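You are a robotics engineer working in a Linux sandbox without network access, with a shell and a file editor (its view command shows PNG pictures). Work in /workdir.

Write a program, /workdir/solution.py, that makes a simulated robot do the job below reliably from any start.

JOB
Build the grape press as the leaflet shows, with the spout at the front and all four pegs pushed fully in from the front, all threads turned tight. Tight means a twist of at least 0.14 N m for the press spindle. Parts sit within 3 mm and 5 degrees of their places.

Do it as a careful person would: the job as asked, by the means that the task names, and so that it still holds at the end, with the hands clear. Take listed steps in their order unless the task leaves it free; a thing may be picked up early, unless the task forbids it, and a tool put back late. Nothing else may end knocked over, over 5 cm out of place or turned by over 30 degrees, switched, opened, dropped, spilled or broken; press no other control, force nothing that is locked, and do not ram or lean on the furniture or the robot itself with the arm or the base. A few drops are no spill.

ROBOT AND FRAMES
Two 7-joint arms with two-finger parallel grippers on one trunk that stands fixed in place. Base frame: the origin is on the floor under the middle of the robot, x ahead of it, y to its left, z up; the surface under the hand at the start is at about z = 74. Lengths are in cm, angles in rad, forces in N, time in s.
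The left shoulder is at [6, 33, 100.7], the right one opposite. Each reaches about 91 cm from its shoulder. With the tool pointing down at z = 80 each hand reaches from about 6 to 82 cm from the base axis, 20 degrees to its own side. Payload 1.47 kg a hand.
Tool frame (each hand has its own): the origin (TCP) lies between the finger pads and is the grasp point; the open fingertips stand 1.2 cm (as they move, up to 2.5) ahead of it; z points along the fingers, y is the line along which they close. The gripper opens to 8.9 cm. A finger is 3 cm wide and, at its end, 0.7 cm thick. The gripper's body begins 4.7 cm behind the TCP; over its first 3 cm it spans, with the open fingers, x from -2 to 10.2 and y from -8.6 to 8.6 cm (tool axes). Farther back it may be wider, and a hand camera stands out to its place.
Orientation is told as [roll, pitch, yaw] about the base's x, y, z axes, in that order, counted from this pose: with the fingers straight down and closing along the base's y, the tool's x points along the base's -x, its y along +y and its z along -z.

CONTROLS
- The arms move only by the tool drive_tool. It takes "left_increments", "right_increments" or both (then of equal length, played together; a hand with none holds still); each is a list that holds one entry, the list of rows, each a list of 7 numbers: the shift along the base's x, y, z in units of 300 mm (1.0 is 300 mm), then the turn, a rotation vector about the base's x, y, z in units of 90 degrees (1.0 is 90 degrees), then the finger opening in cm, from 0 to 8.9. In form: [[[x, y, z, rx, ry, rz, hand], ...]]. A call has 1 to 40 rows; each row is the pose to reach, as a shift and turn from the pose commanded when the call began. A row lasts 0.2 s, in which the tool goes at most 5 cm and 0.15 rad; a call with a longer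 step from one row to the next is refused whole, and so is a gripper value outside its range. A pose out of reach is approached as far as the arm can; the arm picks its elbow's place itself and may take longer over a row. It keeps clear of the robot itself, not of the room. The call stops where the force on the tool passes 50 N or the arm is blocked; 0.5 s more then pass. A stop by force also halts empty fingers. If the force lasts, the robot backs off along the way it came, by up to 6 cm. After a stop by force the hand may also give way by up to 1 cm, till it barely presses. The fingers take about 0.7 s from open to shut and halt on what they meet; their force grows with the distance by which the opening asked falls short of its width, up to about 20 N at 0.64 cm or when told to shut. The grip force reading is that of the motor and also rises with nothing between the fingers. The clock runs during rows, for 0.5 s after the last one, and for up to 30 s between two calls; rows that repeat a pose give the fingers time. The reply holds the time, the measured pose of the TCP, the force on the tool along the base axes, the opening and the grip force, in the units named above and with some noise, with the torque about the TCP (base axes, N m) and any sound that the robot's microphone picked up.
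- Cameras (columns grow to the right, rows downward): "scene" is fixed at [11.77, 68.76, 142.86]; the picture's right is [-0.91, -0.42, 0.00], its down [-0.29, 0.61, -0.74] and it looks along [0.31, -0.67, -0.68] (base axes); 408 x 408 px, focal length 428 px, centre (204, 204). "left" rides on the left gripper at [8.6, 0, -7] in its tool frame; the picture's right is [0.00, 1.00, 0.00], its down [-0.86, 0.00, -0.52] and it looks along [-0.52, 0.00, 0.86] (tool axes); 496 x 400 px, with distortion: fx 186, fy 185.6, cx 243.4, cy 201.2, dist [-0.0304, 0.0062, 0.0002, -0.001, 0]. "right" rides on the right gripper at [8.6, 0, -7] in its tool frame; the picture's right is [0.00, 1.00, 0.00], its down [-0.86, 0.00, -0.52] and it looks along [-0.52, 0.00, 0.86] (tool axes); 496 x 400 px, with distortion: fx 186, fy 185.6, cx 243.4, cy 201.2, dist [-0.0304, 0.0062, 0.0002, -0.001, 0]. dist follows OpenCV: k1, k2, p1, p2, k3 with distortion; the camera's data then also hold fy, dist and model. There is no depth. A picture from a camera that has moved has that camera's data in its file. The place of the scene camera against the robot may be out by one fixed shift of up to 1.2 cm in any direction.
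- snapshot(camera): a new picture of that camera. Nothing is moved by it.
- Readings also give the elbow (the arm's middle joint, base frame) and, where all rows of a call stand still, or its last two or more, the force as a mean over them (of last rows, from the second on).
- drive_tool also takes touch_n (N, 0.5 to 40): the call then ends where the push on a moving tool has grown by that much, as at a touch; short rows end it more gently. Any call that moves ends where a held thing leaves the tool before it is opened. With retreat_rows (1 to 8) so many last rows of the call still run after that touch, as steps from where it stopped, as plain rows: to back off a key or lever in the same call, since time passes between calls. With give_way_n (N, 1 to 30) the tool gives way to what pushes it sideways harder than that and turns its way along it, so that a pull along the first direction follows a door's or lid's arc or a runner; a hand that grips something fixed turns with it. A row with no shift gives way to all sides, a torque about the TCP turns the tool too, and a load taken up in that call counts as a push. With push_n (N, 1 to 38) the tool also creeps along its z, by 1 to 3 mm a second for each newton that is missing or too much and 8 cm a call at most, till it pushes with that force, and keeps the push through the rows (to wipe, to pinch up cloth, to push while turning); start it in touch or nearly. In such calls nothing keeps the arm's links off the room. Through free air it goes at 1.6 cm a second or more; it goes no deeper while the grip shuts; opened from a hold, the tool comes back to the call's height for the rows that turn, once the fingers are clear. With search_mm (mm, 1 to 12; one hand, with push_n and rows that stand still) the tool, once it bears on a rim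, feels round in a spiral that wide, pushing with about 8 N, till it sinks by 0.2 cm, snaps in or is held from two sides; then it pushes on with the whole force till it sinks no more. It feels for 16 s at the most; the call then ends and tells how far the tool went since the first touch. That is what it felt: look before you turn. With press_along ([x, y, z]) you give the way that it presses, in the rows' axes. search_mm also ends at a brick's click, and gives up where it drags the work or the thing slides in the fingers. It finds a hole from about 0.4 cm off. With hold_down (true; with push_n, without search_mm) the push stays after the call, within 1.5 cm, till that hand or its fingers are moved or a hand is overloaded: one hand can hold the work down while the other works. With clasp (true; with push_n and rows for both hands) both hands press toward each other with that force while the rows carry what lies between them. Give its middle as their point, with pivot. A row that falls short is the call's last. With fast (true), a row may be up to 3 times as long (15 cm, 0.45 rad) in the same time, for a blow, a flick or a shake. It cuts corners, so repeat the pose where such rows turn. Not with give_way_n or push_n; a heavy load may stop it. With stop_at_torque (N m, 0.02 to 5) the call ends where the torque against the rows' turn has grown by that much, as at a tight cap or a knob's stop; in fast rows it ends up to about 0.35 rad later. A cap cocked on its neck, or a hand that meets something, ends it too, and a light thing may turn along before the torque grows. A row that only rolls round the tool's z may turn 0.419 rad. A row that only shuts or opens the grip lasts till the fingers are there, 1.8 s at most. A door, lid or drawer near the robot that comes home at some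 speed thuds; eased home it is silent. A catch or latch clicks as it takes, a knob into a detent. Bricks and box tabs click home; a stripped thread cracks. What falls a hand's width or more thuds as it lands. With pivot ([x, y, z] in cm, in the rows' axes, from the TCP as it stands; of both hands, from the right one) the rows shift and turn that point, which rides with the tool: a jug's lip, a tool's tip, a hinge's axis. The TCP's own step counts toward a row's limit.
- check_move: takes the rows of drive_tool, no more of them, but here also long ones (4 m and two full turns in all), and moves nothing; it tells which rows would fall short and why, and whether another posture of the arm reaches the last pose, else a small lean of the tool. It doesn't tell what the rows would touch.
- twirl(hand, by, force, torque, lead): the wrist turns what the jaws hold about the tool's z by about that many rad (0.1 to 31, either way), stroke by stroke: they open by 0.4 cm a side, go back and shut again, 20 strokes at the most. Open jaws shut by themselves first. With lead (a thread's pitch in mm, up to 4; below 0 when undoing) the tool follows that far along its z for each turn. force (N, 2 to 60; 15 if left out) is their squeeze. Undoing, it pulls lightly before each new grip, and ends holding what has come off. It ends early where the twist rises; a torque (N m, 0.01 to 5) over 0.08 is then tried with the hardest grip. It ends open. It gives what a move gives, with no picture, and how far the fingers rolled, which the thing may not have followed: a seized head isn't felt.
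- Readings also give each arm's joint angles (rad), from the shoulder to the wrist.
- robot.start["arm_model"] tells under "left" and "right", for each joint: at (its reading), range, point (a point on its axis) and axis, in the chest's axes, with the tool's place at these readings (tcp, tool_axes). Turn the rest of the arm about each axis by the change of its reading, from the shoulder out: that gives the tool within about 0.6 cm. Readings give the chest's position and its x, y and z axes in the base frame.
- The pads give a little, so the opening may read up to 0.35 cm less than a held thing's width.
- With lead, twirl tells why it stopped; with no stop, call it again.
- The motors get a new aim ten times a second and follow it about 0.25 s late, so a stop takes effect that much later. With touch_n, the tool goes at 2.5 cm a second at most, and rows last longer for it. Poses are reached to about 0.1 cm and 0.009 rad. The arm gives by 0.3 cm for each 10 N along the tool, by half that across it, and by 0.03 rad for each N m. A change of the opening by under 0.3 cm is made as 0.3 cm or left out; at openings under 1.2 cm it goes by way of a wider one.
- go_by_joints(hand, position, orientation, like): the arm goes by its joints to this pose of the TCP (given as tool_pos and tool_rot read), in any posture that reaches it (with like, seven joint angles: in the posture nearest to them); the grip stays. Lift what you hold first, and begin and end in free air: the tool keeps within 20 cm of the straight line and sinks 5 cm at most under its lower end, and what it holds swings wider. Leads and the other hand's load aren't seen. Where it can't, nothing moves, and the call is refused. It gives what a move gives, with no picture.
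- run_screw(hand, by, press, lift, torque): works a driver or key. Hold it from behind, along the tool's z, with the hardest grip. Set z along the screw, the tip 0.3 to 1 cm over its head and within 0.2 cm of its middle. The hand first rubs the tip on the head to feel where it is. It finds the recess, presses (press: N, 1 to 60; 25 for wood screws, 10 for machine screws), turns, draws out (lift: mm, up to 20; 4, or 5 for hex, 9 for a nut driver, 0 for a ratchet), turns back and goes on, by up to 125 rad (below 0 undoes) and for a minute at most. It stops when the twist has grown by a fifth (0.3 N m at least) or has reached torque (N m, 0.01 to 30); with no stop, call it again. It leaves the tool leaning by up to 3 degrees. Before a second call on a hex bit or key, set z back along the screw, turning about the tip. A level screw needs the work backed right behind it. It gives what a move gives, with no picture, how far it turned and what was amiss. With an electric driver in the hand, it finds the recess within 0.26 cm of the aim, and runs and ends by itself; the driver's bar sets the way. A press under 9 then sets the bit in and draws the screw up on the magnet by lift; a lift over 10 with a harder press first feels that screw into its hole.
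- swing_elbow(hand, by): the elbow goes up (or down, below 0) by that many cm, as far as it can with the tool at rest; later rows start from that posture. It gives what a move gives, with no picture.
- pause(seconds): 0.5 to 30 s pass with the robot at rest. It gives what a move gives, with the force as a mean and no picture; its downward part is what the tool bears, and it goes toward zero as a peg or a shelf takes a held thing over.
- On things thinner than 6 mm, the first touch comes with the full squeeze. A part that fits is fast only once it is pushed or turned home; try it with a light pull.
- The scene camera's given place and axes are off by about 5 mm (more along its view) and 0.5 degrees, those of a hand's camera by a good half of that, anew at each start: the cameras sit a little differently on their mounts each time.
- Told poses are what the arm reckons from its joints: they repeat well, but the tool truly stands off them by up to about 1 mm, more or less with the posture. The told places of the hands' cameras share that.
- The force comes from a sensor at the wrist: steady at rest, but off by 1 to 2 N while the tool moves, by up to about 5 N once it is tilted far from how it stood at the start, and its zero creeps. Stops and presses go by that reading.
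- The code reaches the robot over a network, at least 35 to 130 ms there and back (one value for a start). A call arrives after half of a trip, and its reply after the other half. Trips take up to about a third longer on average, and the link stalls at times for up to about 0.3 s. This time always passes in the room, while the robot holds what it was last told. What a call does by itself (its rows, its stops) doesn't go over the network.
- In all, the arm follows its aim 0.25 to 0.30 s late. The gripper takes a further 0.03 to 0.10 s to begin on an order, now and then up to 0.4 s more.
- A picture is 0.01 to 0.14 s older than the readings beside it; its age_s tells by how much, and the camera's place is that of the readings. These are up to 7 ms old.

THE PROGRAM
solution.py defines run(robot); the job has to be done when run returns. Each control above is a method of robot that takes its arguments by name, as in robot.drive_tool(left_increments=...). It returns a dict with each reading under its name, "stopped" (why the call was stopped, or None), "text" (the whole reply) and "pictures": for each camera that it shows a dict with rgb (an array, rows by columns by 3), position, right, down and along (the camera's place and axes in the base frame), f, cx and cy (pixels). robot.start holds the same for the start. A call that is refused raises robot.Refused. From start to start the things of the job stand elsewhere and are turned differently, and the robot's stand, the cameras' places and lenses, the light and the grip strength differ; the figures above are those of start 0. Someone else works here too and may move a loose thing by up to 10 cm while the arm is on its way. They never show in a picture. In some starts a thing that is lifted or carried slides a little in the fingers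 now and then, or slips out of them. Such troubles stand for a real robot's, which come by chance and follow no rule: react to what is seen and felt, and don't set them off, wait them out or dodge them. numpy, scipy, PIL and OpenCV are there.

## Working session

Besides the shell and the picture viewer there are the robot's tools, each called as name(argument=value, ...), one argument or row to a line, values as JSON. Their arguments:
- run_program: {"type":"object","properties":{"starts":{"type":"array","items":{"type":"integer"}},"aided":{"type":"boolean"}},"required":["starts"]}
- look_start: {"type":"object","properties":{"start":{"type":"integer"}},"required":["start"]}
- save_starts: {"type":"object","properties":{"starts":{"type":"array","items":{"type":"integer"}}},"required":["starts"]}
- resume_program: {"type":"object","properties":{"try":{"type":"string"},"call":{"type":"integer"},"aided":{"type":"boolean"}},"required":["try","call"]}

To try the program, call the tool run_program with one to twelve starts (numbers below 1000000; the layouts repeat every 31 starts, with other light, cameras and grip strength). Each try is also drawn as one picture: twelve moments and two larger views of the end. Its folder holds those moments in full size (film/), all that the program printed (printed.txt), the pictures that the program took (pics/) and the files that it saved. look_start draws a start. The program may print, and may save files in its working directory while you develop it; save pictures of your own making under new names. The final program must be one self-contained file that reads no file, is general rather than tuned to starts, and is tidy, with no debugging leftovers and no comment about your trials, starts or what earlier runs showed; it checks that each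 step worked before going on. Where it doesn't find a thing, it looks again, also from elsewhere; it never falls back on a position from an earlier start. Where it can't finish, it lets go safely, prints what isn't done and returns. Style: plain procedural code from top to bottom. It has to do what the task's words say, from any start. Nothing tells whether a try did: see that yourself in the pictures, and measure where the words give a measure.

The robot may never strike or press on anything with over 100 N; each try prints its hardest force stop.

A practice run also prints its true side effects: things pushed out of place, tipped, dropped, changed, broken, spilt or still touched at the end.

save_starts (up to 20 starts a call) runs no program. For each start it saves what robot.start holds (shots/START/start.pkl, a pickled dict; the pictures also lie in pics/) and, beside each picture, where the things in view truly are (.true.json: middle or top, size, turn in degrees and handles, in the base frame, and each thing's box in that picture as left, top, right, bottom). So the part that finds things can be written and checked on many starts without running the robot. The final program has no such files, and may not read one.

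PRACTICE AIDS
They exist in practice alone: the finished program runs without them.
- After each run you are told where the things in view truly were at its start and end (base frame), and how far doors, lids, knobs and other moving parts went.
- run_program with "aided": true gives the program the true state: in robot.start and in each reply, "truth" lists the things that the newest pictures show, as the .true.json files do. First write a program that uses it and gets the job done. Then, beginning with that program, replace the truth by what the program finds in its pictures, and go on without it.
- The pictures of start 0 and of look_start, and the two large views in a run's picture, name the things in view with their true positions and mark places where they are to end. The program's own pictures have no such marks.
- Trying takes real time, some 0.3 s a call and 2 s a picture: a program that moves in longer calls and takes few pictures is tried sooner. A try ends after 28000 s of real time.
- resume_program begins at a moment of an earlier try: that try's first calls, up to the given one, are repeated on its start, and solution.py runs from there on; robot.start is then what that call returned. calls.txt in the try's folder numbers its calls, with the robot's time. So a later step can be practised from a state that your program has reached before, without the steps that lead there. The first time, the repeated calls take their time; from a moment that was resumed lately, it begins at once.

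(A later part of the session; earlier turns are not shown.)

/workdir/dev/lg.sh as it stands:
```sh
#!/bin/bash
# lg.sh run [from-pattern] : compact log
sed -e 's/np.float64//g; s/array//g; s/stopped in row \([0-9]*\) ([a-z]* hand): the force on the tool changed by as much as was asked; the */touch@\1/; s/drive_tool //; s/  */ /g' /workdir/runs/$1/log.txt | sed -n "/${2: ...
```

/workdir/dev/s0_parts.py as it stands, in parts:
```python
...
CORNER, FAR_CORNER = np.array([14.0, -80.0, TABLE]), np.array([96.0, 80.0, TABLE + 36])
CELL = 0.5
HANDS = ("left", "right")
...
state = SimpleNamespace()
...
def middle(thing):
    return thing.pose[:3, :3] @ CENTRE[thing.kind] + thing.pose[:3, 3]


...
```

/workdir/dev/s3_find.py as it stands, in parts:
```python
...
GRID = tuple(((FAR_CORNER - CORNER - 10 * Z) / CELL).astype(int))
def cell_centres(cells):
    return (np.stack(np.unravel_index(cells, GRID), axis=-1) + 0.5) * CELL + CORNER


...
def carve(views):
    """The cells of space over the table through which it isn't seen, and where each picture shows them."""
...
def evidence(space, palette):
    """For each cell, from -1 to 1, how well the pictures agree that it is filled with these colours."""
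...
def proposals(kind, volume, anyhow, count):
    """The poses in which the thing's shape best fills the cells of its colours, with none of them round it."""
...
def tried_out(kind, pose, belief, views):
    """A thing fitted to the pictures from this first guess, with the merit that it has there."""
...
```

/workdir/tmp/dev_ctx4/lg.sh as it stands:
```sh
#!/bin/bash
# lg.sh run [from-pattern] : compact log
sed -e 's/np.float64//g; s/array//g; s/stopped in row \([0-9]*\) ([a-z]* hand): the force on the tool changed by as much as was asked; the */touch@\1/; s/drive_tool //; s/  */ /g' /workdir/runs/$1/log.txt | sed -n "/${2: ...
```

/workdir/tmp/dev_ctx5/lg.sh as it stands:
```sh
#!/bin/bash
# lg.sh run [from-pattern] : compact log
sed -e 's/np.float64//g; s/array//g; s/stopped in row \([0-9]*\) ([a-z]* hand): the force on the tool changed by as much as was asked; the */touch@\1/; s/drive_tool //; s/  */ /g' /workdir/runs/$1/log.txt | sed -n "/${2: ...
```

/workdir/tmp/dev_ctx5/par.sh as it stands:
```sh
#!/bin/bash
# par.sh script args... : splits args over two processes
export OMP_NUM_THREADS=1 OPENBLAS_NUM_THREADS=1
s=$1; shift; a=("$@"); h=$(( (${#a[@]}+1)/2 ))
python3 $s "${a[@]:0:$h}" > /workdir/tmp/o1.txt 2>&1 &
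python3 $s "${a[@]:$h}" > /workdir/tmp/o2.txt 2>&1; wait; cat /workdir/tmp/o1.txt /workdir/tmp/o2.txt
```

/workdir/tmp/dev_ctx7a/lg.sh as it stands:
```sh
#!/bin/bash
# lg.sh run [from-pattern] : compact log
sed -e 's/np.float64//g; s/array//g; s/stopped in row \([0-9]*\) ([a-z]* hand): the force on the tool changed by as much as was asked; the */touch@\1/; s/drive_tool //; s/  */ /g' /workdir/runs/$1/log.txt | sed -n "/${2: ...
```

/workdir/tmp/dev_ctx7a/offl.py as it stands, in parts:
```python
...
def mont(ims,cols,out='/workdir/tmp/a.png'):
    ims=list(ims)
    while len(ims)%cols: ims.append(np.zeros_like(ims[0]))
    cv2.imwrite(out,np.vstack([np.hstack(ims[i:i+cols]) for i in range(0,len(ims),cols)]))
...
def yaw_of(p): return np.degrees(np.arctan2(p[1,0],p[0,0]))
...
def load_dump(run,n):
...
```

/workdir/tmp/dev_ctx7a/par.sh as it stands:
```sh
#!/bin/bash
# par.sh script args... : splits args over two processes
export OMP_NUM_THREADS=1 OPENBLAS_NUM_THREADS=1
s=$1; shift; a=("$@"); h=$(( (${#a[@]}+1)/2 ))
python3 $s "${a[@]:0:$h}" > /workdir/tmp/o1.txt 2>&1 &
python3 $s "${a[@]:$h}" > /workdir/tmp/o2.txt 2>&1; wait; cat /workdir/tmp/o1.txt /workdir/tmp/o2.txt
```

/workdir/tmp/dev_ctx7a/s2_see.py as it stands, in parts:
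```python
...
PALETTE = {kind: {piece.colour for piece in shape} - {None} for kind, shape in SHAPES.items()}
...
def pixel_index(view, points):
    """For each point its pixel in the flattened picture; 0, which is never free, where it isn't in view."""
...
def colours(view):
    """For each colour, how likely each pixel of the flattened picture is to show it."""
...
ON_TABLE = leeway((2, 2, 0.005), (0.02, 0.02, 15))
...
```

```bash
cd /workdir/dev; sed -n '325,385p' s5_do.py; ./lg.sh 031_start22 . 190 | grep -v INHAND | head -150
```

```text
def steps_left():
    steps = list(STEPS)
    for thing in state.things:
        if thing.fitted and thing.kind in PARTS:
            steps.remove(thing.kind)
    return steps


def add_part(steps):
    """Does the first of these steps; tells whether the part is in its place."""
    kind = steps[0]
    for attempt in range(14):
        goals = places(kind) if fitted("base") else []
        slack = 0.28 if kind in STACKED and attempt < 5 else 0.45
        part, goal = next((pair for pair in product(loose(kind), goals) if sits_at(*pair, slack)), (None, None))
        if part:
            part.fitted = kind != "peg" or push_home(part, goal)
            if part.fitted:
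                return True
            forget(part)
        elif state.stale or not loose(kind) or not goals:
            survey()
            state.stale = bool(missing()) and state.surveys < 3
            if fitted("base") and not state.stale:
                for plan in filter(None, map(plan_aside, boxed_in(steps))):
                    transfer(plan)
        else:
            plan = plan_step(loose(kind), goals)
            state.stale = plan is None
            if plan:
                transfer(plan)
    return False


def reseat_upper_pegs():
    """Work on the spindle shakes the frame, and with it these pegs; tells whether both are home again."""
    return all([reseat(peg) for peg in fitted("peg") if peg.pose[2, 3] > TABLE + 10])


def run(robot):
    begin(robot)
    for _ in range(2 * len(STEPS)):
        if not steps_left() or not add_part(steps_left()):
            break
    if steps_left():
        print("Not done: fitting", ", ".join(steps_left()), "and tightening the spindle.")
    else:
        reseat_upper_pegs()
        if not tighten():
            print("Not done: the spindle isn't tight.")
        elif not reseat_upper_pegs():
            print("Not done: an upper peg isn't fully in.")
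        else:
            print(f"The press is built, and its spindle took a twist of {TIGHT} N m.")
    for hand in HANDS:
        park(hand)
 119 c91 STOCK#1 20 194s missing [] base[55. 8.]0.58 beam[55. 39.]0.61 post holder[65. 37.]0.82 peg holder[43. 40.]0.80 pan[ 42. -14.]0.72 basket[ 62. -14.]0.55 leaflet[78. -1.]0.61 plate[ 5
 119 c91 PLAN pan 2s ('pan', ([ 42., -14., 75.]), 'left', (1.5), 'tilt9 dir-87 cam[ 1. 0.1 -0. ]', 'tilt9 dir180 cam[-0. -1. -0.]', '')
 167 c101 fit#2 pan m0.54 moved [-0.01 -0.03 0. ] [-0. 0. 0.1] err[ 0.09 -0.01 -0. ] t0
 174 c106 pick pan True w 0.49
 185 c114 feel 0.08 [0.7, -0.6, 0.3]
 185 c114 insert True off [ 0.08 -0.04 0.08] F [0.7, -0.6, 0.3] w 0.49
 192 c120 fit#6 pan m0.55 moved [ 0.08 -0.13 0.04] [0.4 0.1 0.9] err[-0. -0.03 0.04] t0
 192 c120 sits True [0.16 0.97]
 192 c120 PLAN basket 2s ('basket', ([ 62., -14., 78.]), 'right', (0.1), 'tilt0 dir-158 cam[ 0.7 -0.7 -0. ]', 'tilt0 dir176 cam[ 0.9 -0.5 -0. ]', '')
 210 c131 fit#7 basket m0.53 moved [-0.06 -0.07 0. ] [ 0. 0. -0.] err[-0.09 -0.08 0.05] t0
 216 c136 ~ {} stopped in row 5 (right hand): the held thing left the tool; the commanded pose is now the ['stopped in row 5 (right hand): the held thing left the tool; the commanded pose is
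 218 c136 pick basket True w 0.0
 218 c137 FORGET basket [ 62. -14. 78.]
 325 c215 STOCK#10 19 9s missing [] beam[55. 39.]0.61 post holder[64. 37.]0.82 peg holder[43. 40.]0.80 leaflet[78. -1.]0.61 plate[ 57. -36.]0.68 post[40. 18.]0.55 post[72. 49.]0.42 spindle[7
 325 c215 PLAN basket 2s ('basket', ([ 61., -14., 78.]), 'right', (0.1), 'tilt1 dir171 cam[ 0.2 1. -0. ]', 'tilt0 dir176 cam[-0.3 1. 0. ]', '')
 345 c220 fit#11 basket m0.55 moved [ 0.08 -0.01 -0.01] [-0.4 -0.3 0. ] err[0.04 0.02 0.05] t0
 352 c225 pick basket True w 1.12
 362 c232 feel 0.06 [0.6, 0.4, -2.4]
 362 c232 insert True off [-0.04 0.04 0.06] F [0.6, 0.4, -2.4] w 1.12
 369 c239 fit#15 basket m0.49 moved [0.01 0.07 0.01] [-0. 0.4 0. ] err[-0.05 0.04 0.06] t0
 369 c239 sits True [0.07 0.44]
 369 c239 PLAN plate 1s ('plate', ([ 57., -36., 76.]), 'right', (0.6), 'tilt0 dir-9 cam[ 0.8 -0.5 0. ]', 'tilt0 dir176 cam[ 1. 0.3 -0. ]', '')
 380 c246 fit#16 plate m0.58 moved [-0.04 -0.03 0. ] [0. 0. 0.] err[-0.04 -0.01 0. ] t0
 387 c251 pick plate True w 3.15
 399 c258 feel -0.03 [0.4, 0.2, 0.5]
 399 c258 insert True off [-0.01 0.03 -0.03] F [0.4, 0.2, 0.5] w 3.15
 407 c265 fit#20 plate m0.61 moved [ 0.01 -0.03 0.01] [-0.5 -0.2 0. ] err[ 0.04 -0.01 0.01] t0
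 407 c265 sits True [0.03 0.55]
 407 c265 PLAN block 4s ('block', ([ 45., -37., 75.]), 'right', (0.6), 'tilt0 dir-65 cam[-0.1 1. -0. ]', 'tilt0 dir176 cam[-0.7 0.7 0. ]', '')
 420 c272 fit#21 block m0.52 moved [ 0.11 0.07 -0. ] [-0. -0. 0.] err[ 0.12 0.06 -0.03] t0
 427 c277 pick block True w 4.17
 435 c283 feel -0.04 [0.6, 1.1, 0.4]
 435 c283 insert True off [ 0.02 -0.04 -0.04] F [0.6, 1.1, 0.4] w 4.17
 444 c290 fit#25 block m0.52 moved [ 0.08 0.01 -0.02] [-0.6 -1.1 -0. ] err[ 0.02 0.01 -0.06] t0
 444 c290 sits True [0.08 1.28]
 444 c290 PLAN post 5s ('post', ([72., 49., 84.]), 'left', (0.7), 'tilt15 dir-43 cam[-0.7 0.7 -0.3]', 'tilt15 dir180 cam[ 1. -0. -0.3]', '')
 463 c299 fit#26 post m0.56 moved [ 0.12 -0.04 -0. ] [-0. 0. 0.1] err[ 0.14 0.01 -0. ] t0
 470 c304 pick post True w 3.6
 483 c312 feel -0.25 [0.4, -0.9, 0.2]
 483 c312 insert True off [ 0.05 0.05 -0.25] F [0.4, -0.9, 0.2] w 3.6
 493 c320 fit#30 post m0.51 moved [-0.08 -0. -0.05] [ 0.1 -0.1 -0.3] err[-0.05 -0. -0.05] t0
 493 c320 sits True [0.09 0.37]
 493 c320 PLAN post 4s ('post', ([40., 18., 76.]), 'right', (1.9), 'tilt15 dir70 cam[0.3 0.9 0.3]', 'tilt75 dir-0 cam[-0.3 0. -1. ]', '')
 511 c330 fit#31 post m0.66 moved [ 0.08 -0.09 -0. ] [ 0. -0. -0.] err[ 0.06 -0.05 -0. ] t90
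 517 c334 pick post False w 5.25
 625 c417 STOCK#32 20 12s missing [] beam[55. 39.]0.61 post holder[65. 37.]0.82 peg holder[43. 40.]0.80 leaflet[78. -1.]0.61 spindle[77. 35.]0.51 peg[46. 46.]0.56 peg[41. 38.]0.54 peg[39. 34
 625 c417 PLAN post 2s ('post', ([37., 14., 76.]), 'right', (1.9), 'tilt15 dir69 cam[0.3 0.9 0.3]', 'tilt75 dir-0 cam[-0.3 0. -1. ]', '')
 648 c423 fit#33 post m0.69 moved [ 0.02 -0.06 -0. ] [ 0. -0. 0.1] err[ 0.01 -0.06 -0. ] t90
 655 c428 pick post True w 3.6
 668 c436 feel 0.04 [-1.6, 1.0, -0.4]
 668 c436 insert True off [0.08 0.02 0.04] F [-1.6, 1.0, -0.4] w 3.6
 678 c444 fit#37 post m0.53 moved [ 0.14 0.05 -0.02] [-0.1 -0.4 -0.8] err[ 0.14 0.05 -0.02] t0
 678 c444 sits True [0.15 0.88]
 678 c444 PLAN peg 9s ('peg', ([46., 46., 77.]), 'left', (1.7), 'tilt15 dir-114 cam[-0.9 0.5 -0. ]', 'tilt45 dir-90 cam[-1. 0. 0.]', '')
 704 c454 fit#38 peg m0.50 moved [-0.05 0.03 -0.1 ] [ 0.1 0.3 -0.1] err[-0.02 0.07 -0.03] t90
 712 c459 pick peg True w 1.75
 723 c466 feel -0.02 [-0.3, -0.2, 0.4]
 723 c466 insert True off [ 0.02 -0.01 -0.01] F [-0.3, -0.2, 0.4] w 1.75
 726 c468 sits True [0. 0.]
 757 c485 home True ['|', (0.06, -25.4), (-0.02, -2.6)]
 757 c485 PLAN peg 6s ('peg', ([43., 42., 77.]), 'left', (2.1), 'tilt47 dir-29 cam[ 0.6 -0.3 0.7]', 'tilt52 dir26 cam[ 0.7 -0.4 0.6]', '')
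 783 c499 fit#42 peg m0.47 moved [-0.06 -0.07 -0.02] [0.2 0.4 0.2] err[0.01 0.06 0.03] t90
 790 c504 pick peg True w 1.75
 814 c518 feel -0.02 [-1.5, -0.8, -1.2]
 814 c518 insert True off [0.02 0.01 0. ] F [-1.5, -0.8, -1.2] w 1.75
 817 c520 sits True [0. 0.]
 860 c539 home False ['|', (1.7, -0.3), (1.68, -0.2), '|', (1.77, -0.1), (1.7, -0.3), '|', (1.69, -0.1), (1.68, -0.1)]
 860 c539 FORGET peg [54. -2. 78.]
 969 c621 STOCK#46 20 12s missing [] beam[55. 39.]0.61 post holder[64. 37.]0.82 peg holder[43. 40.]0.80 leaflet[78. -1.]0.61 spindle[77. 35.]0.51 peg[41. 38.]0.54 peg[39. 34.]0.53 peg[52. -0
 969 c621 sits False [4.2 7.02]
 969 c621 PLAN peg 4s ('peg', ([39., 34., 77.]), 'right', (2.4), 'tilt15 dir56 cam[ 0.9 -0.5 0. ]', 'tilt45 dir90 cam[ 1. -0. -0.]', '')
 994 c630 fit#47 peg m0.59 moved [ 0.05 -0.19 0.09] [ 0.1 0.3 -0.2] err[ 0.05 -0.08 0.09] t90
1003 c635 pick peg True w 1.75
1026 c649 feel -0.03 [-1.3, 0.2, -1.8]
1026 c649 insert True off [0.03 0.09 0.01] F [-1.3, 0.2, -1.8] w 1.75
1028 c651 sits True [0. 0.]
1059 c666 home True ['|', (0.03, -3.8), (0.05, -5.0)]
1059 c666 PLAN beam 1s ('beam', ([55., 39., 76.]), 'left', (0.4), 'tilt0 dir-23 cam[ 0.1 -1. 0. ]', 'tilt0 dir176 cam[-0. -1. -0.]', '')
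1082 c679 fit#51 beam m0.74 moved [-0.05 -0.08 0. ] [ 0. 0. -0.2] err[-0.01 0. -0. ] t0
1088 c684 pick beam True w 4.79
1102 c691 feel 0.09 [0.0, -1.2, -0.9]
1102 c691 insert True off [-0.01 -0.05 0.09] F [0.0, -1.2, -0.9] w 4.79
1111 c698 fit#55 beam m0.66 moved [-0.03 -0.03 -0.07] [ 0.2 -0.4 -0.2] err[-0.01 -0.01 -0.07] t0
1111 c698 sits True [0.08 0.53]
1111 c698 PLAN peg 4s ('peg', ([41., 38., 77.]), 'left', (1.6), 'tilt15 dir-112 cam[ 0.9 -0.5 0. ]', 'tilt15 dir-89 cam[ 1. -0. 0.]', '')
1124 c704 fit#56 peg m0.58 moved [ 0.07 -0.24 0.12] [0.1 0.2 0.4] err[ 0.13 -0.03 0.13] t90
1131 c709 pick peg True w 1.75
1138 c715 feel 2.62 [-1.1, -1.0, 0.1]
1142 c718 feel 2.63 [-0.9, -0.8, 0.1]
1149 c721 feel 0.02 [-0.3, -0.3, 0.1]
1149 c721 insert True off [-0.03 0.01 0.21] F [-0.3, -0.3, 0.1] w 1.75
1152 c723 sits True [0. 0.]
1174 c735 fit#60 beam m0.56 moved [0.15 0.01 0.01] [0.1 0.3 0.4] err[ 0.04 -0.01 -0.06] t0
1174 c735 home True ['|', (0.64, -6.7), (0.65, -8.2)]
1174 c735 PLAN peg 0s None
1271 c807 STOCK#62 19 6s missing [] post holder[65. 37.]0.82 peg holder[43. 40.]0.80 leaflet[78. -1.]0.61 spindle[77. 35.]0.51 peg[51. -0.]0.49
1271 c807 PLAN peg 0s None
1387 c888 STOCK#64 20 6s missing [] post holder[65. 37.]0.82 peg holder[43. 40.]0.80 leaflet[78. -1.]0.61 spindle[77. 35.]0.51 peg[52. -0.]0.49
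1387 c888 PLAN peg 0s None
1496 c963 STOCK#66 19 7s missing [] post holder[65. 37.]0.82 peg holder[43. 40.]0.80 leaflet[78. -1.]0.61 spindle[77. 35.]0.51 peg[51. -0.]0.49
1496 c963 PLAN peg 0s None
1613 c1044 STOCK#68 20 8s missing [] post holder[65. 37.]0.82 peg holder[43. 40.]0.80 leaflet[78. -1.]0.61 spindle[77. 35.]0.51 peg[51. -0.]0.49
1613 c1044 PLAN peg 0s None
1733 c1124 STOCK#70 20 7s missing [] post holder[65. 37.]0.82 peg holder[43. 40.]0.80 leaflet[78. -1.]0.61 spindle[77. 35.]0.51 peg[51. -0.]0.49
1733 c1124 PLAN peg 0s None
1846 c1200 STOCK#72 19 8s missing [] post holder[65. 37.]0.82 peg holder[43. 40.]0.80 leaflet[78. -1.]0.61 spindle[77. 35.]0.51 peg[52. -0.]0.49
1846 c1200 PLAN peg 0s None
1966 c1283 STOCK#74 20 6s missing [] post holder[65. 37.]0.82 peg holder[43. 40.]0.80 leaflet[78. -1.]0.61 spindle[77. 35.]0.51 peg[52. -0.]0.49
1979 c1286 END real 2221
```

```bash
cd /workdir/dev; ./lg.sh 031_start22 '757 c485 PLAN' 190 | head -16; ./lg.sh 031_start22 '493 c320 PLAN' 190 | head -6; ls ../runs/031_start22 | head -80 | tr '\n' ' '; cat show2.py; sed -n 505,525p ../runs/031_start22/calls.txt | cut -c1-200
```

```text
 757 c485 PLAN peg 6s ('peg', ([43., 42., 77.]), 'left', (2.1), 'tilt47 dir-29 cam[ 0.6 -0.3 0.7]', 'tilt52 dir26 cam[ 0.7 -0.4 0.6]', '')
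 783 c499 fit#42 peg m0.47 moved [-0.06 -0.07 -0.02] [0.2 0.4 0.2] err[0.01 0.06 0.03] t90
 788 c503 INHAND#43 grip [0.01 0.05 0.06] tilt 90/89
 790 c504 pick peg True w 1.75
 790 c505 INHAND#44 lift [-0.9 0.03 0.88] tilt 77/88
 807 c516 INHAND#45 hover [-1.02 0.02 0.81] tilt 76/90
 814 c518 feel -0.02 [-1.5, -0.8, -1.2]
 814 c518 insert True off [0.02 0.01 0. ] F [-1.5, -0.8, -1.2] w 1.75
 817 c520 sits True [0. 0.]
 860 c539 home False ['|', (1.7, -0.3), (1.68, -0.2), '|', (1.77, -0.1), (1.7, -0.3), '|', (1.69, -0.1), (1.68, -0.1)]
 860 c539 FORGET peg [54. -2. 78.]
 969 c621 STOCK#46 20 12s missing [] beam[55. 39.]0.61 post holder[64. 37.]0.82 peg holder[43. 40.]0.80 leaflet[78. -1.]0.61 spindle[77. 35.]0.51 peg[41. 38.]0.54 peg[39. 34.]0.53 peg[52. -0
 969 c621 sits False [4.2 7.02]
 969 c621 PLAN peg 4s ('peg', ([39., 34., 77.]), 'right', (2.4), 'tilt15 dir56 cam[ 0.9 -0.5 0. ]', 'tilt45 dir90 cam[ 1. -0. -0.]', '')
 994 c630 fit#47 peg m0.59 moved [ 0.05 -0.19 0.09] [ 0.1 0.3 -0.2] err[ 0.05 -0.08 0.09] t90
1001 c634 INHAND#48 grip [ 0.01 -0.02 -0.06] tilt 92/89
 493 c320 PLAN post 4s ('post', ([40., 18., 76.]), 'right', (1.9), 'tilt15 dir70 cam[0.3 0.9 0.3]', 'tilt75 dir-0 cam[-0.3 0. -1. ]', '')
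 511 c330 fit#31 post m0.66 moved [ 0.08 -0.09 -0. ] [ 0. -0. -0.] err[ 0.06 -0.05 -0. ] t90
 517 c334 pick post False w 5.25
 625 c417 STOCK#32 20 12s missing [] beam[55. 39.]0.61 post holder[65. 37.]0.82 peg holder[43. 40.]0.80 leaflet[78. -1.]0.61 spindle[77. 35.]0.51 peg[46. 46.]0.56 peg[41. 38.]0.54 peg[39. 34
 625 c417 PLAN post 2s ('post', ([37., 14., 76.]), 'right', (1.9), 'tilt15 dir69 cam[0.3 0.9 0.3]', 'tilt75 dir-0 cam[-0.3 0. -1. ]', '')
 648 c423 fit#33 post m0.69 moved [ 0.02 -0.06 -0. ] [ 0. -0. 0.1] err[ 0.01 -0.06 -0. ] t90
calls.txt d001_stock.pkl d002_fit_pan.pkl d003_grip_pan.pkl d004_lift_pan.pkl d005_hover_pan.pkl d006_fit_pan.pkl d007_fit_basket.pkl d008_grip_basket.pkl d009_lift_basket.pkl d010_stock.pkl d011_fit_basket.pkl d012_grip_basket.pkl d013_lift_basket.pkl d014_hover_basket.pkl d015_fit_basket.pkl d016_fit_plate.pkl d017_grip_plate.pkl d018_lift_plate.pkl d019_hover_plate.pkl d020_fit_plate.pkl d021_fit_block.pkl d022_grip_block.pkl d023_lift_block.pkl d024_hover_block.pkl d025_fit_block.pkl d026_fit_post.pkl d027_grip_post.pkl d028_lift_post.pkl d029_hover_post.pkl d030_fit_post.pkl d031_fit_post.pkl d032_stock.pkl d033_fit_post.pkl d034_grip_post.pkl d035_lift_post.pkl d036_hover_post.pkl d037_fit_post.pkl d038_fit_peg.pkl d039_grip_peg.pkl d040_lift_peg.pkl d041_hover_peg.pkl d042_fit_peg.pkl d043_grip_peg.pkl d044_lift_peg.pkl d045_hover_peg.pkl d046_stock.pkl d047_fit_peg.pkl d048_grip_peg.pkl d049_lift_peg.pkl d050_hover_peg.pkl d051_fit_beam.pkl d052_grip_beam.pkl d053_lift_beam.pkl d054_hover_beam.pkl d055_fit_beam.pkl d056_fit_peg.pkl d057_grip_peg.pkl d058_lift_peg.pkl d059_hover_peg.pkl d060_fit_beam.pkl d061_noplan.pkl d062_stock.pkl d063_noplan.pkl d064_stock.pkl d065_noplan.pkl d066_stock.pkl d067_noplan.pkl d068_stock.pkl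 d069_noplan.pkl d070_stock.pkl d071_noplan.pkl d072_stock.pkl d073_noplan.pkl d074_stock.pkl film film.png log.txt pics printed.txt exec(open('/workdir/dev/offl.py').read())
ims=[]
for a in sys.argv[1:]:
    r,n,*h=a.split(':');d,V,th=load_dump(r,int(n))
    ims+=[crop(v,th,330,float(h[0]) if h else SIZE[th.kind]*1.1+1) for v in V[-1:]]
mont(ims,4)
505 790.3 s snapshot
506 791.9 s go_by_joints
507 793.5 s go_by_joints
508 795.0 s go_by_joints
509 797.3 s go_by_joints
510 798.7 s go_by_joints
511 801.0 s go_by_joints
512 802.4 s go_by_joints
513 803.8 s go_by_joints
514 806.0 s go_by_joints
515 807.4 s go_by_joints
516 807.5 s snapshot
517 809.0 s drive_tool
518 813.7 s drive_tool
519 815.0 s drive_tool
520 816.7 s drive_tool
521 818.3 s drive_tool
522 819.8 s go_by_joints
523 821.8 s drive_tool
524 828.9 s drive_tool
525 829.8 s drive_tool
```

```bash
cd /workdir/dev; ./lg.sh 031_start15 . 420 | head -4; ./lg.sh 031_start19 . 420 | grep -v INHAND | head -12; cat ../tmp/top.py; cat ../tmp/n4.py
```

```text
 113 c90 STOCK#1 20 214s missing ['base'] beam[45. -2.]0.56 post holder[54. 27.]0.80 peg holder[34. 28.]0.75 pan[ 32. -28.]0.65 basket[ 57. -18.]0.55 leaflet[76. -6.]0.65 plate[ 53. -41.]0.70 post[63. 34.]0.57 post[34. 11.]0.38 spindle[31. -3.]0.54 peg[34. 21.]0.48 peg[33. 26.]0.45 peg[33. 31.]0.44 peg[33. 35.]0.42 block[ 60. -31.]0.55
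 241 c166 STOCK#2 19 19s missing ['base'] beam[45. -2.]0.56 post holder[54. 27.]0.80 peg holder[34. 28.]0.75 pan[ 32. -28.]0.65 basket[ 57. -18.]0.55 leaflet[76. -6.]0.65 plate[ 53. -41.]0.70 post[63. 34.]0.57 post[33. 11.]0.38 spindle[31. -3.]0.54 peg[34. 21.]0.48 peg[33. 26.]0.45 peg[33. 31.]0.44 peg[33. 35.]0.42 block[ 60. -31.]0.55
 358 c246 STOCK#3 20 15s missing ['base'] beam[45. -2.]0.56 post holder[54. 27.]0.80 peg holder[34. 28.]0.75 pan[ 32. -28.]0.65 basket[ 57. -18.]0.55 leaflet[76. -6.]0.65 plate[ 53. -41.]0.70 post[63. 34.]0.57 post[33. 11.]0.38 spindle[31. -3.]0.54 peg[34. 21.]0.48 peg[33. 26.]0.45 peg[33. 31.]0.44 peg[33. 35.]0.42 block[ 60. -31.]0.55
 476 c327 STOCK#4 20 16s missing ['base'] beam[45. -2.]0.56 post holder[54. 27.]0.80 peg holder[34. 28.]0.75 pan[ 32. -28.]0.65 basket[ 58. -18.]0.55 leaflet[76. -6.]0.65 plate[ 53. -41.]0.70 post[63. 34.]0.57 post[33. 11.]0.38 spindle[31. -3.]0.54 peg[34. 21.]0.48 peg[33. 26.]0.45 peg[33. 31.]0.44 peg[33. 35.]0.42 block[ 60. -31.]0.55
 121 c92 STOCK#1 20 218s missing ['base', 'beam', 'post holder', 'peg holder', 'post', 'post', 'peg', 'peg', 'peg', 'peg'] pan[39. 15.]0.72 basket[51. -1.]0.61 leaflet[88. 18.]0.71 plate[37. -9.]0.68 spindle[67. 12.]0.62 block[ 58. -29.]0.50
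 252 c168 STOCK#2 19 33s missing ['beam', 'post', 'post', 'peg', 'peg', 'peg'] pan[39. 15.]0.72 basket[51. -1.]0.61 leaflet[88. 18.]0.71 plate[37. -9.]0.68 spindle[67. 12.]0.62 block[ 58. -29.]0.50 base[55. 18.]0.52 post holder[64. 39.]0.37 peg holder[43. 42.]0.42 peg[42. 38.]0.47
 383 c248 STOCK#3 20 30s missing ['beam', 'post', 'post', 'peg'] pan[39. 15.]0.72 basket[51. -1.]0.61 leaflet[88. 18.]0.71 plate[37. -9.]0.68 spindle[67. 12.]0.62 block[ 58. -29.]0.50 post holder[64. 39.]0.37 peg holder[43. 42.]0.42 peg[42. 38.]0.47 peg[42. 43.]0.49 peg[42. 48.]0.36
 383 c248 PLAN pan 1s ('pan', ([39., 15., 75.]), 'left', (1.7), 'tilt9 dir-91 cam[ 1. -0. 0.]', 'tilt9 dir-180 cam[ 0. -1. 0.]', '')
 415 c257 fit#4 pan m0.60 moved [ 0.01 -0.01 0. ] [-0. 0. 0.2] err[ 0.08 0.05 -0. ] t0
 422 c262 pick pan True w 0.48
 432 c269 feel -0.07 [0.4, 0.4, -0.1]
 432 c269 insert True off [ 0.03 0.02 -0.07] F [0.4, 0.4, -0.1] w 0.48
 442 c278 FORGET post holder [64. 39. 76.]
 442 c278 fit#8 pan m0.66 moved [ 0.1 -0.1 -0.09] [-1.5 0.6 -0.5] err[ 0.01 -0.15 -0.09] t0
 442 c278 sits True [0.17 1.72]
 545 c358 STOCK#9 20 17s missing ['beam', 'post', 'post', 'peg'] basket[51. -1.]0.61 leaflet[88. 18.]0.71 plate[37. -9.]0.68 spindle[67. 12.]0.62 block[ 58. -29.]0.50 peg holder[43. 42.]0.42 peg[42. 38.]0.47 peg[42. 43.]0.49 peg[42. 47.]0.36 post holder[64. 39.]0.38
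exec(open('/workdir/dev/offl.py').read())
def topview(things,c,half=22,s=18,extra=()):
    xs=np.arange(c[0]+half,c[0]-half,-1/s);ys=np.arange(c[1]+half,c[1]-half,-1/s);im=np.full((len(xs),len(ys),3),235,np.uint8)
    G=np.stack(np.meshgrid(xs,ys,indexing='ij'),-1)
    for z in np.arange(74.3,98,.6):
        P=np.concatenate([G,np.full(G.shape[:2]+(1,),z)],-1).reshape(-1,3)
        for t in things:
            n=np.flatnonzero(norm(P-middle(t),axis=1)<SIZE[t.kind]+.5)
            if len(n): im.reshape(-1,3)[n[distance_to(t.shape,apply(inv(t.pose),P[n]))<0]]=np.array(PAINT[[p.colour for p in t.shape if p.colour][0]])*min(1,.45+(z-74)/14)
    for p in extra: cv2.circle(im,(int((c[1]+half-p[1])*s),int((c[0]+half-p[0])*s)),2,(255,0,0),-1)
    return im
if __name__=='__main__' and len(sys.argv)>1:
    r,n,x,y=sys.argv[1].split(':');d,V,_=load_dump(r,int(n));cv2.imwrite('/workdir/tmp/a.png',topview(state.things+state.clutter,(float(x),float(y))))
exec(open('/workdir/dev/offl.py').read())
for run in sys.argv[1:]:
    d,V,_=load_dump(run,1)
    tr=[t for v in V for t in v.truth or [] if 'leaf' in t['name']][:1]
    sp=carve(V);state.clutter=[]
    state.things=[t for t in state.things if INVENTORY.index(t.kind)<INVENTORY.index('leaflet')]
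    for t in state.things: speak_for(sp,t)
    t=search('leaflet',sp);print(run,t and (t.pose[:2,3],round(yaw_of(t.pose),1),round(t.merit,2)),[(x['centre'],x['yaw']) for x in tr],flush=True)
```

View /workdir/runs/031_start19/film.png

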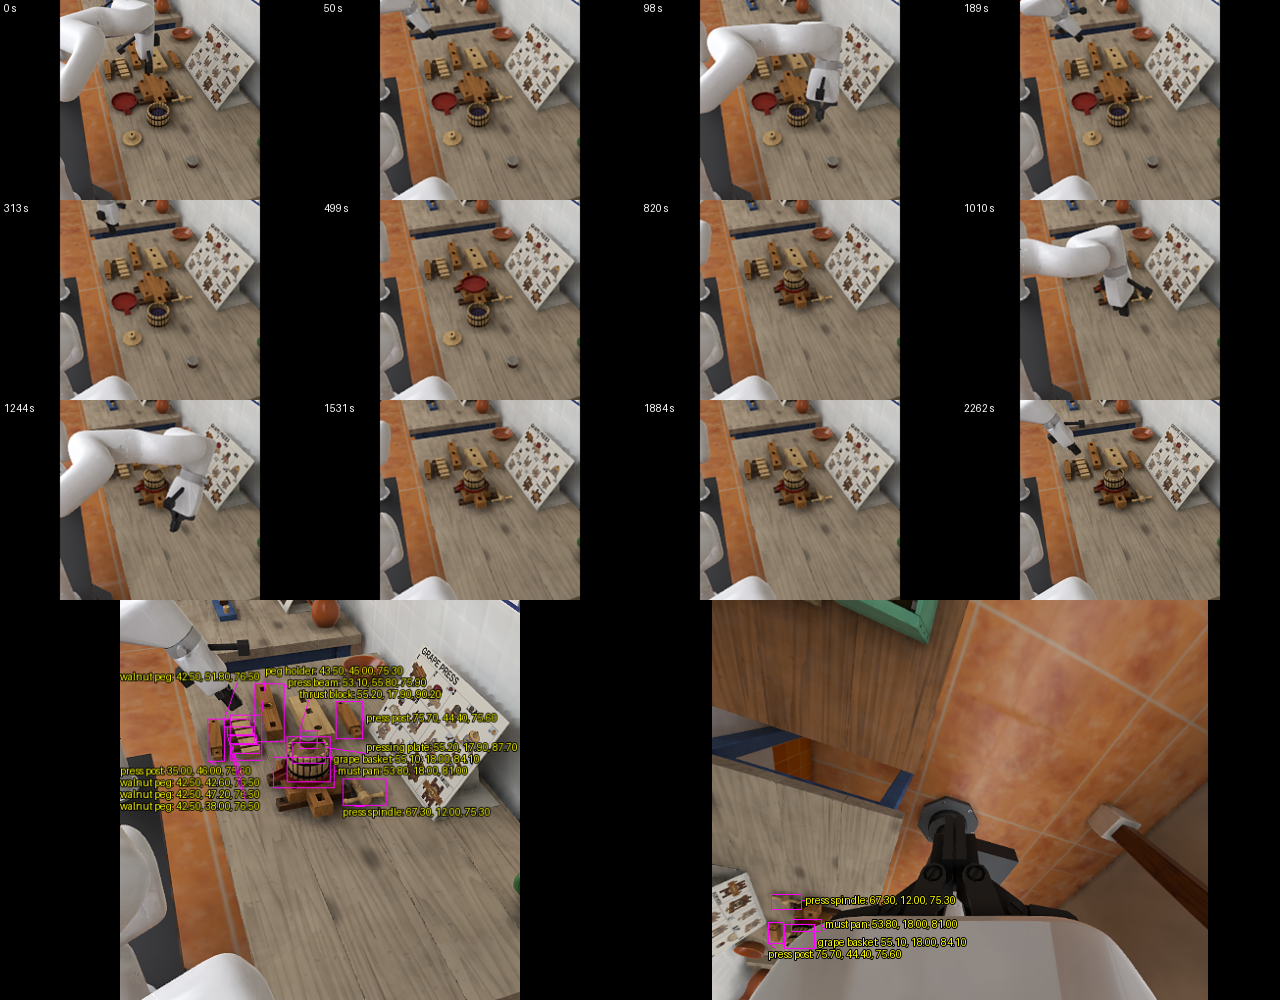

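```bash
cd /workdir/dev; cat > ../tmp/q1.py <<'E'
exec(open('/workdir/dev/offl.py').read())
ims=[]
for run in sys.argv[1:]:
    d,V,_=load_dump(run,1)
    print(run,d['tints'],d['mounts'],d['table'][:,0].min(0),d['table'][:,0].max(0),len(d['table']),[(k,p[:2,3]) for k,p in d['clutter']])
    spots = cell_centres(np.arange(0, np.prod(GRID), GRID[2])) - CELL / 2 * Z
    indices = [pixel_index(view, spots) for view in V]
    votes = sum(np.where(index > 0, colours(view)["table"][index] - np.float32(0.5), 0) for view, index in zip(V, indices))
    cnt=sum(index>0 for index in indices)
    rgb=np.nanmedian(np.array([np.where((index>0)[:,None],view.rgb.reshape(-1,3)[index],np.nan) for view,index in zip(V,indices)]),axis=0)
    a=np.nan_to_num(rgb).reshape(*GRID[:2],3)[...,::-1].astype(np.uint8).copy()
    b=np.clip(128+40*votes.reshape(GRID[:2]),0,255).astype(np.uint8);b=cv2.merge([b,b,b])
    pts=((d['table'][:,0]-CORNER[:2])/CELL)[:,::-1].astype(np.int32)
    for im in(a,b): cv2.polylines(im,[pts],True,(0,0,255));ims.append(cv2.resize(im[::-1,::-1],None,fx=2,fy=2))
mont(ims,2)
E
python3 ../tmp/q1.py 031_start19 031_start15 031_start20 2>&1 | grep -v Warn
```

```text
031_start19 {'left': array([0.17, 0.03, 4.83]), 'right': array([0.17, 0.05, 4.74])} {'left': array([ 0.18,  0.49, -0.31,  0.01,  0.  ,  0.  ]), 'right': array([ 0.16,  0.56, -1.  ,  0.  ,  0.  ,  0.  ])} [ 30.75 -49.75] [95.75 44.75] 14 [('jug', array([ 90.68, -37.2 ]))]
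031_start15 {'left': array([0.24, 0.04, 4.48]), 'right': array([0.22, 0.03, 4.79])} {'left': array([-0.29,  0.08, -0.61,  0.  ,  0.  , -0.  ]), 'right': array([-0.29,  0.16,  0.32,  0.01,  0.  ,  0.  ])} [ 19.75 -70.75] [91.75 65.25] 16 [('dish', array([80.74, 52.  ])), ('jug', array([ 82.13, -57.06]))]
031_start20 {'left': array([0.23, 0.02, 4.82]), 'right': array([0.24, 0.02, 4.97])} {'left': array([ 0.37, -0.03,  0.47, -0.  ,  0.  ,  0.  ]), 'right': array([ 0.15, -0.25, -0.  ,  0.  ,  0.  ,  0.  ])} [ 24.75 -74.75] [95.75 60.75] 11 [('dish', array([86.74, 47.29])), ('jug', array([ 86.71, -61.47]))]
```

View /workdir/tmp/a.png

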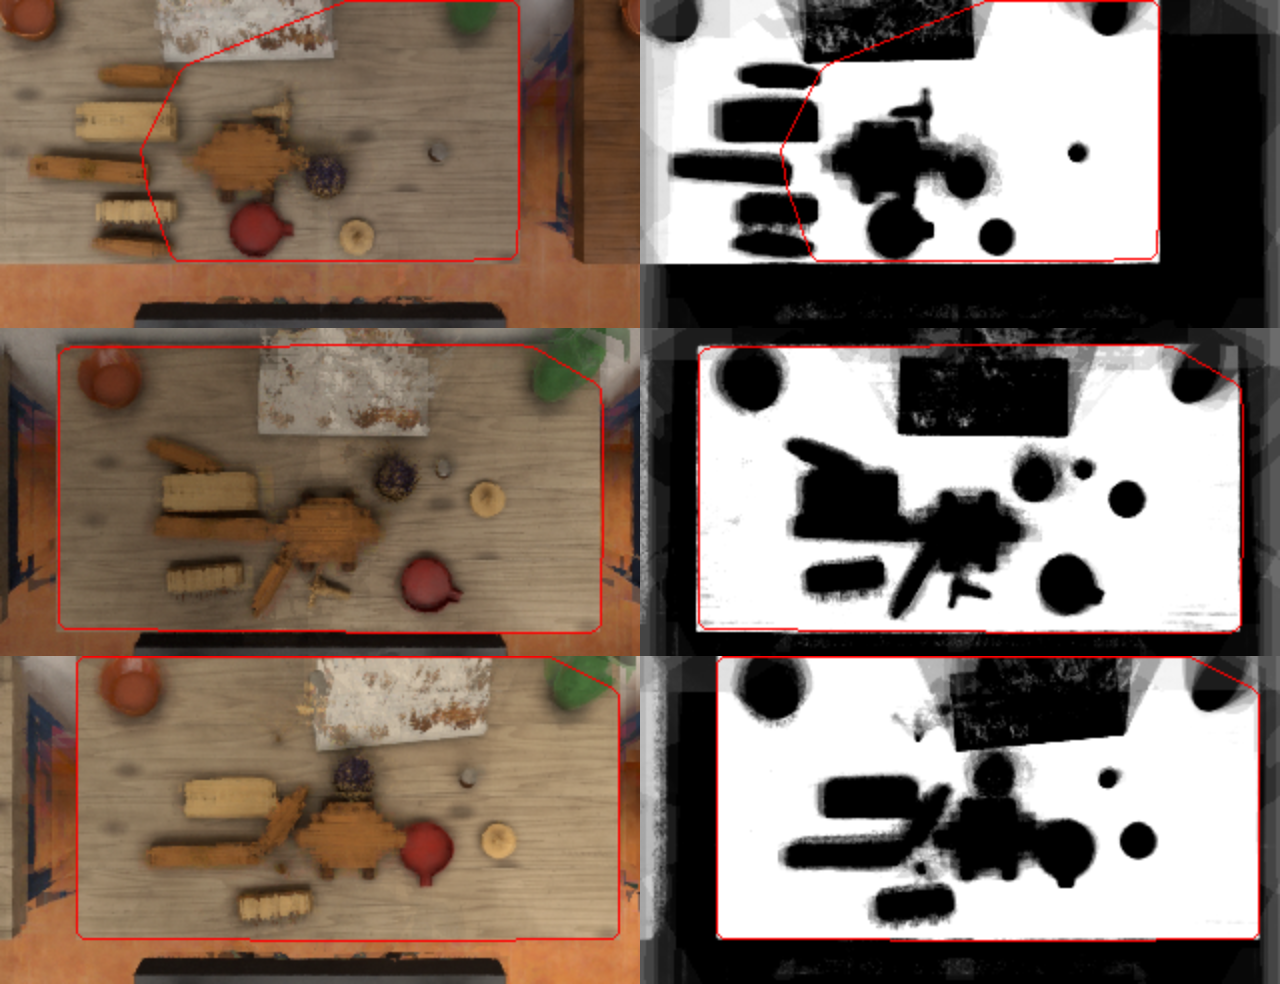

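```bash
cd /workdir/dev; cp -r ../dev ../tmp/dev_ctx8a; cat > ../tmp/q2.py <<'E'
exec(open('/workdir/dev/offl.py').read())
for run in sys.argv[1:]:
    d,V,_=load_dump(run,1)
    state.things=[];state.clutter=[];state.mounts={h:np.zeros(6) for h in HANDS}
    sp=carve(V)
    for kind in('base','pan','plate'):
        vol=evidence(sp,PALETTE[kind]);f=[tried_out(kind,p,ON_TABLE,V) for p in proposals(kind,vol,False,10)]
        print(run,kind,[(middle(t)[:2].round(1).tolist(),round(yaw_of(t.pose)),round(t.merit,2)) for t in sorted(f,key=lambda t:-t.merit)[:5]],flush=True)
E
./par.sh ../tmp/q2.py 031_start19 031_start20 031_start15 031_start18
```

```text
031_start19 base [([55.7, 17.8], 0, np.float64(0.27)), ([54.4, 17.3], -6, np.float64(0.16)), ([54.4, 17.6], 17, np.float64(0.11)), ([54.6, 16.5], 60, np.float64(0.1)), ([54.0, 19.8], 36, np.float64(0.09))]
031_start19 pan [([38.9, 13.9], 90, np.float64(0.32)), ([39.0, 13.9], 91, np.float64(0.32)), ([38.9, 13.9], 92, np.float64(0.32)), ([38.1, 16.2], -53, np.float64(0.25)), ([37.9, 15.9], -32, np.float64(0.24))]
031_start19 plate [([37.3, -8.6], -2, np.float64(0.3)), ([36.6, -9.5], 1, np.float64(0.29)), ([36.6, -9.5], 1, np.float64(0.28)), ([43.3, 40.1], 1, np.float64(0.25)), ([37.6, -9.6], -6, np.float64(0.21))]
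031_start20 base [([49.9, -7.0], 0, np.float64(0.49)), ([49.8, -7.2], -2, np.float64(0.38)), ([49.9, -7.1], 90, np.float64(0.17)), ([48.9, -7.0], 6, np.float64(0.14)), ([50.5, -7.5], -61, np.float64(0.12))]
031_start20 pan [([46.3, -26.2], 3, np.float64(0.59)), ([46.2, -26.2], 3, np.float64(0.59)), ([46.3, -26.2], 3, np.float64(0.58)), ([46.3, -25.7], -18, np.float64(0.43)), ([46.4, -26.7], 24, np.float64(0.42))]
031_start20 plate [([49.7, -44.1], 5, np.float64(0.57)), ([49.7, -44.1], 4, np.float64(0.57)), ([62.2, 14.5], 1, np.float64(0.16)), ([60.9, 27.3], 0, np.float64(0.15)), ([60.8, 13.7], 5, np.float64(0.14))]
031_start15 base [([45.2, -1.9], 0, np.float64(0.26)), ([44.8, -1.8], 4, np.float64(0.23)), ([45.2, -0.7], -6, np.float64(0.19)), ([45.4, -2.3], 90, np.float64(0.12)), ([43.5, 0.5], -22, np.float64(0.12))]
031_start15 pan [([31.3, -28.2], 68, np.float64(0.37)), ([31.9, -27.5], 61, np.float64(0.33)), ([31.6, -27.2], 45, np.float64(0.3)), ([31.9, -25.8], -95, np.float64(0.3)), ([32.3, -27.7], 82, np.float64(0.3))]
031_start15 plate [([52.5, -42.0], -1, np.float64(0.4)), ([52.5, -42.0], 0, np.float64(0.4)), ([55.3, 18.7], 3, np.float64(0.18)), ([55.3, 18.8], -3, np.float64(0.17)), ([55.2, 33.3], -6, np.float64(0.14))]
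031_start18 base [([45.3, -2.3], 0, np.float64(0.36)), ([44.4, -1.7], 7, np.float64(0.17)), ([43.6, -2.5], -17, np.float64(0.12)), ([45.3, -1.7], -90, np.float64(0.11)), ([45.1, 0.6], 44, np.float64(0.1))]
031_start18 pan [([36.7, -26.6], -160, np.float64(0.38)), ([36.7, -26.7], -159, np.float64(0.37)), ([35.0, -28.2], 63, np.float64(0.3)), ([36.3, -27.4], -155, np.float64(0.29)), ([34.6, -27.9], 39, np.float64(0.29))]
031_start18 plate [([53.3, -45.0], -13, np.float64(0.37)), ([53.3, -45.0], -11, np.float64(0.37)), ([55.8, 34.8], -6, np.float64(0.18)), ([56.0, 19.2], -3, np.float64(0.15)), ([57.2, 22.0], -1, np.float64(0.14))]
```

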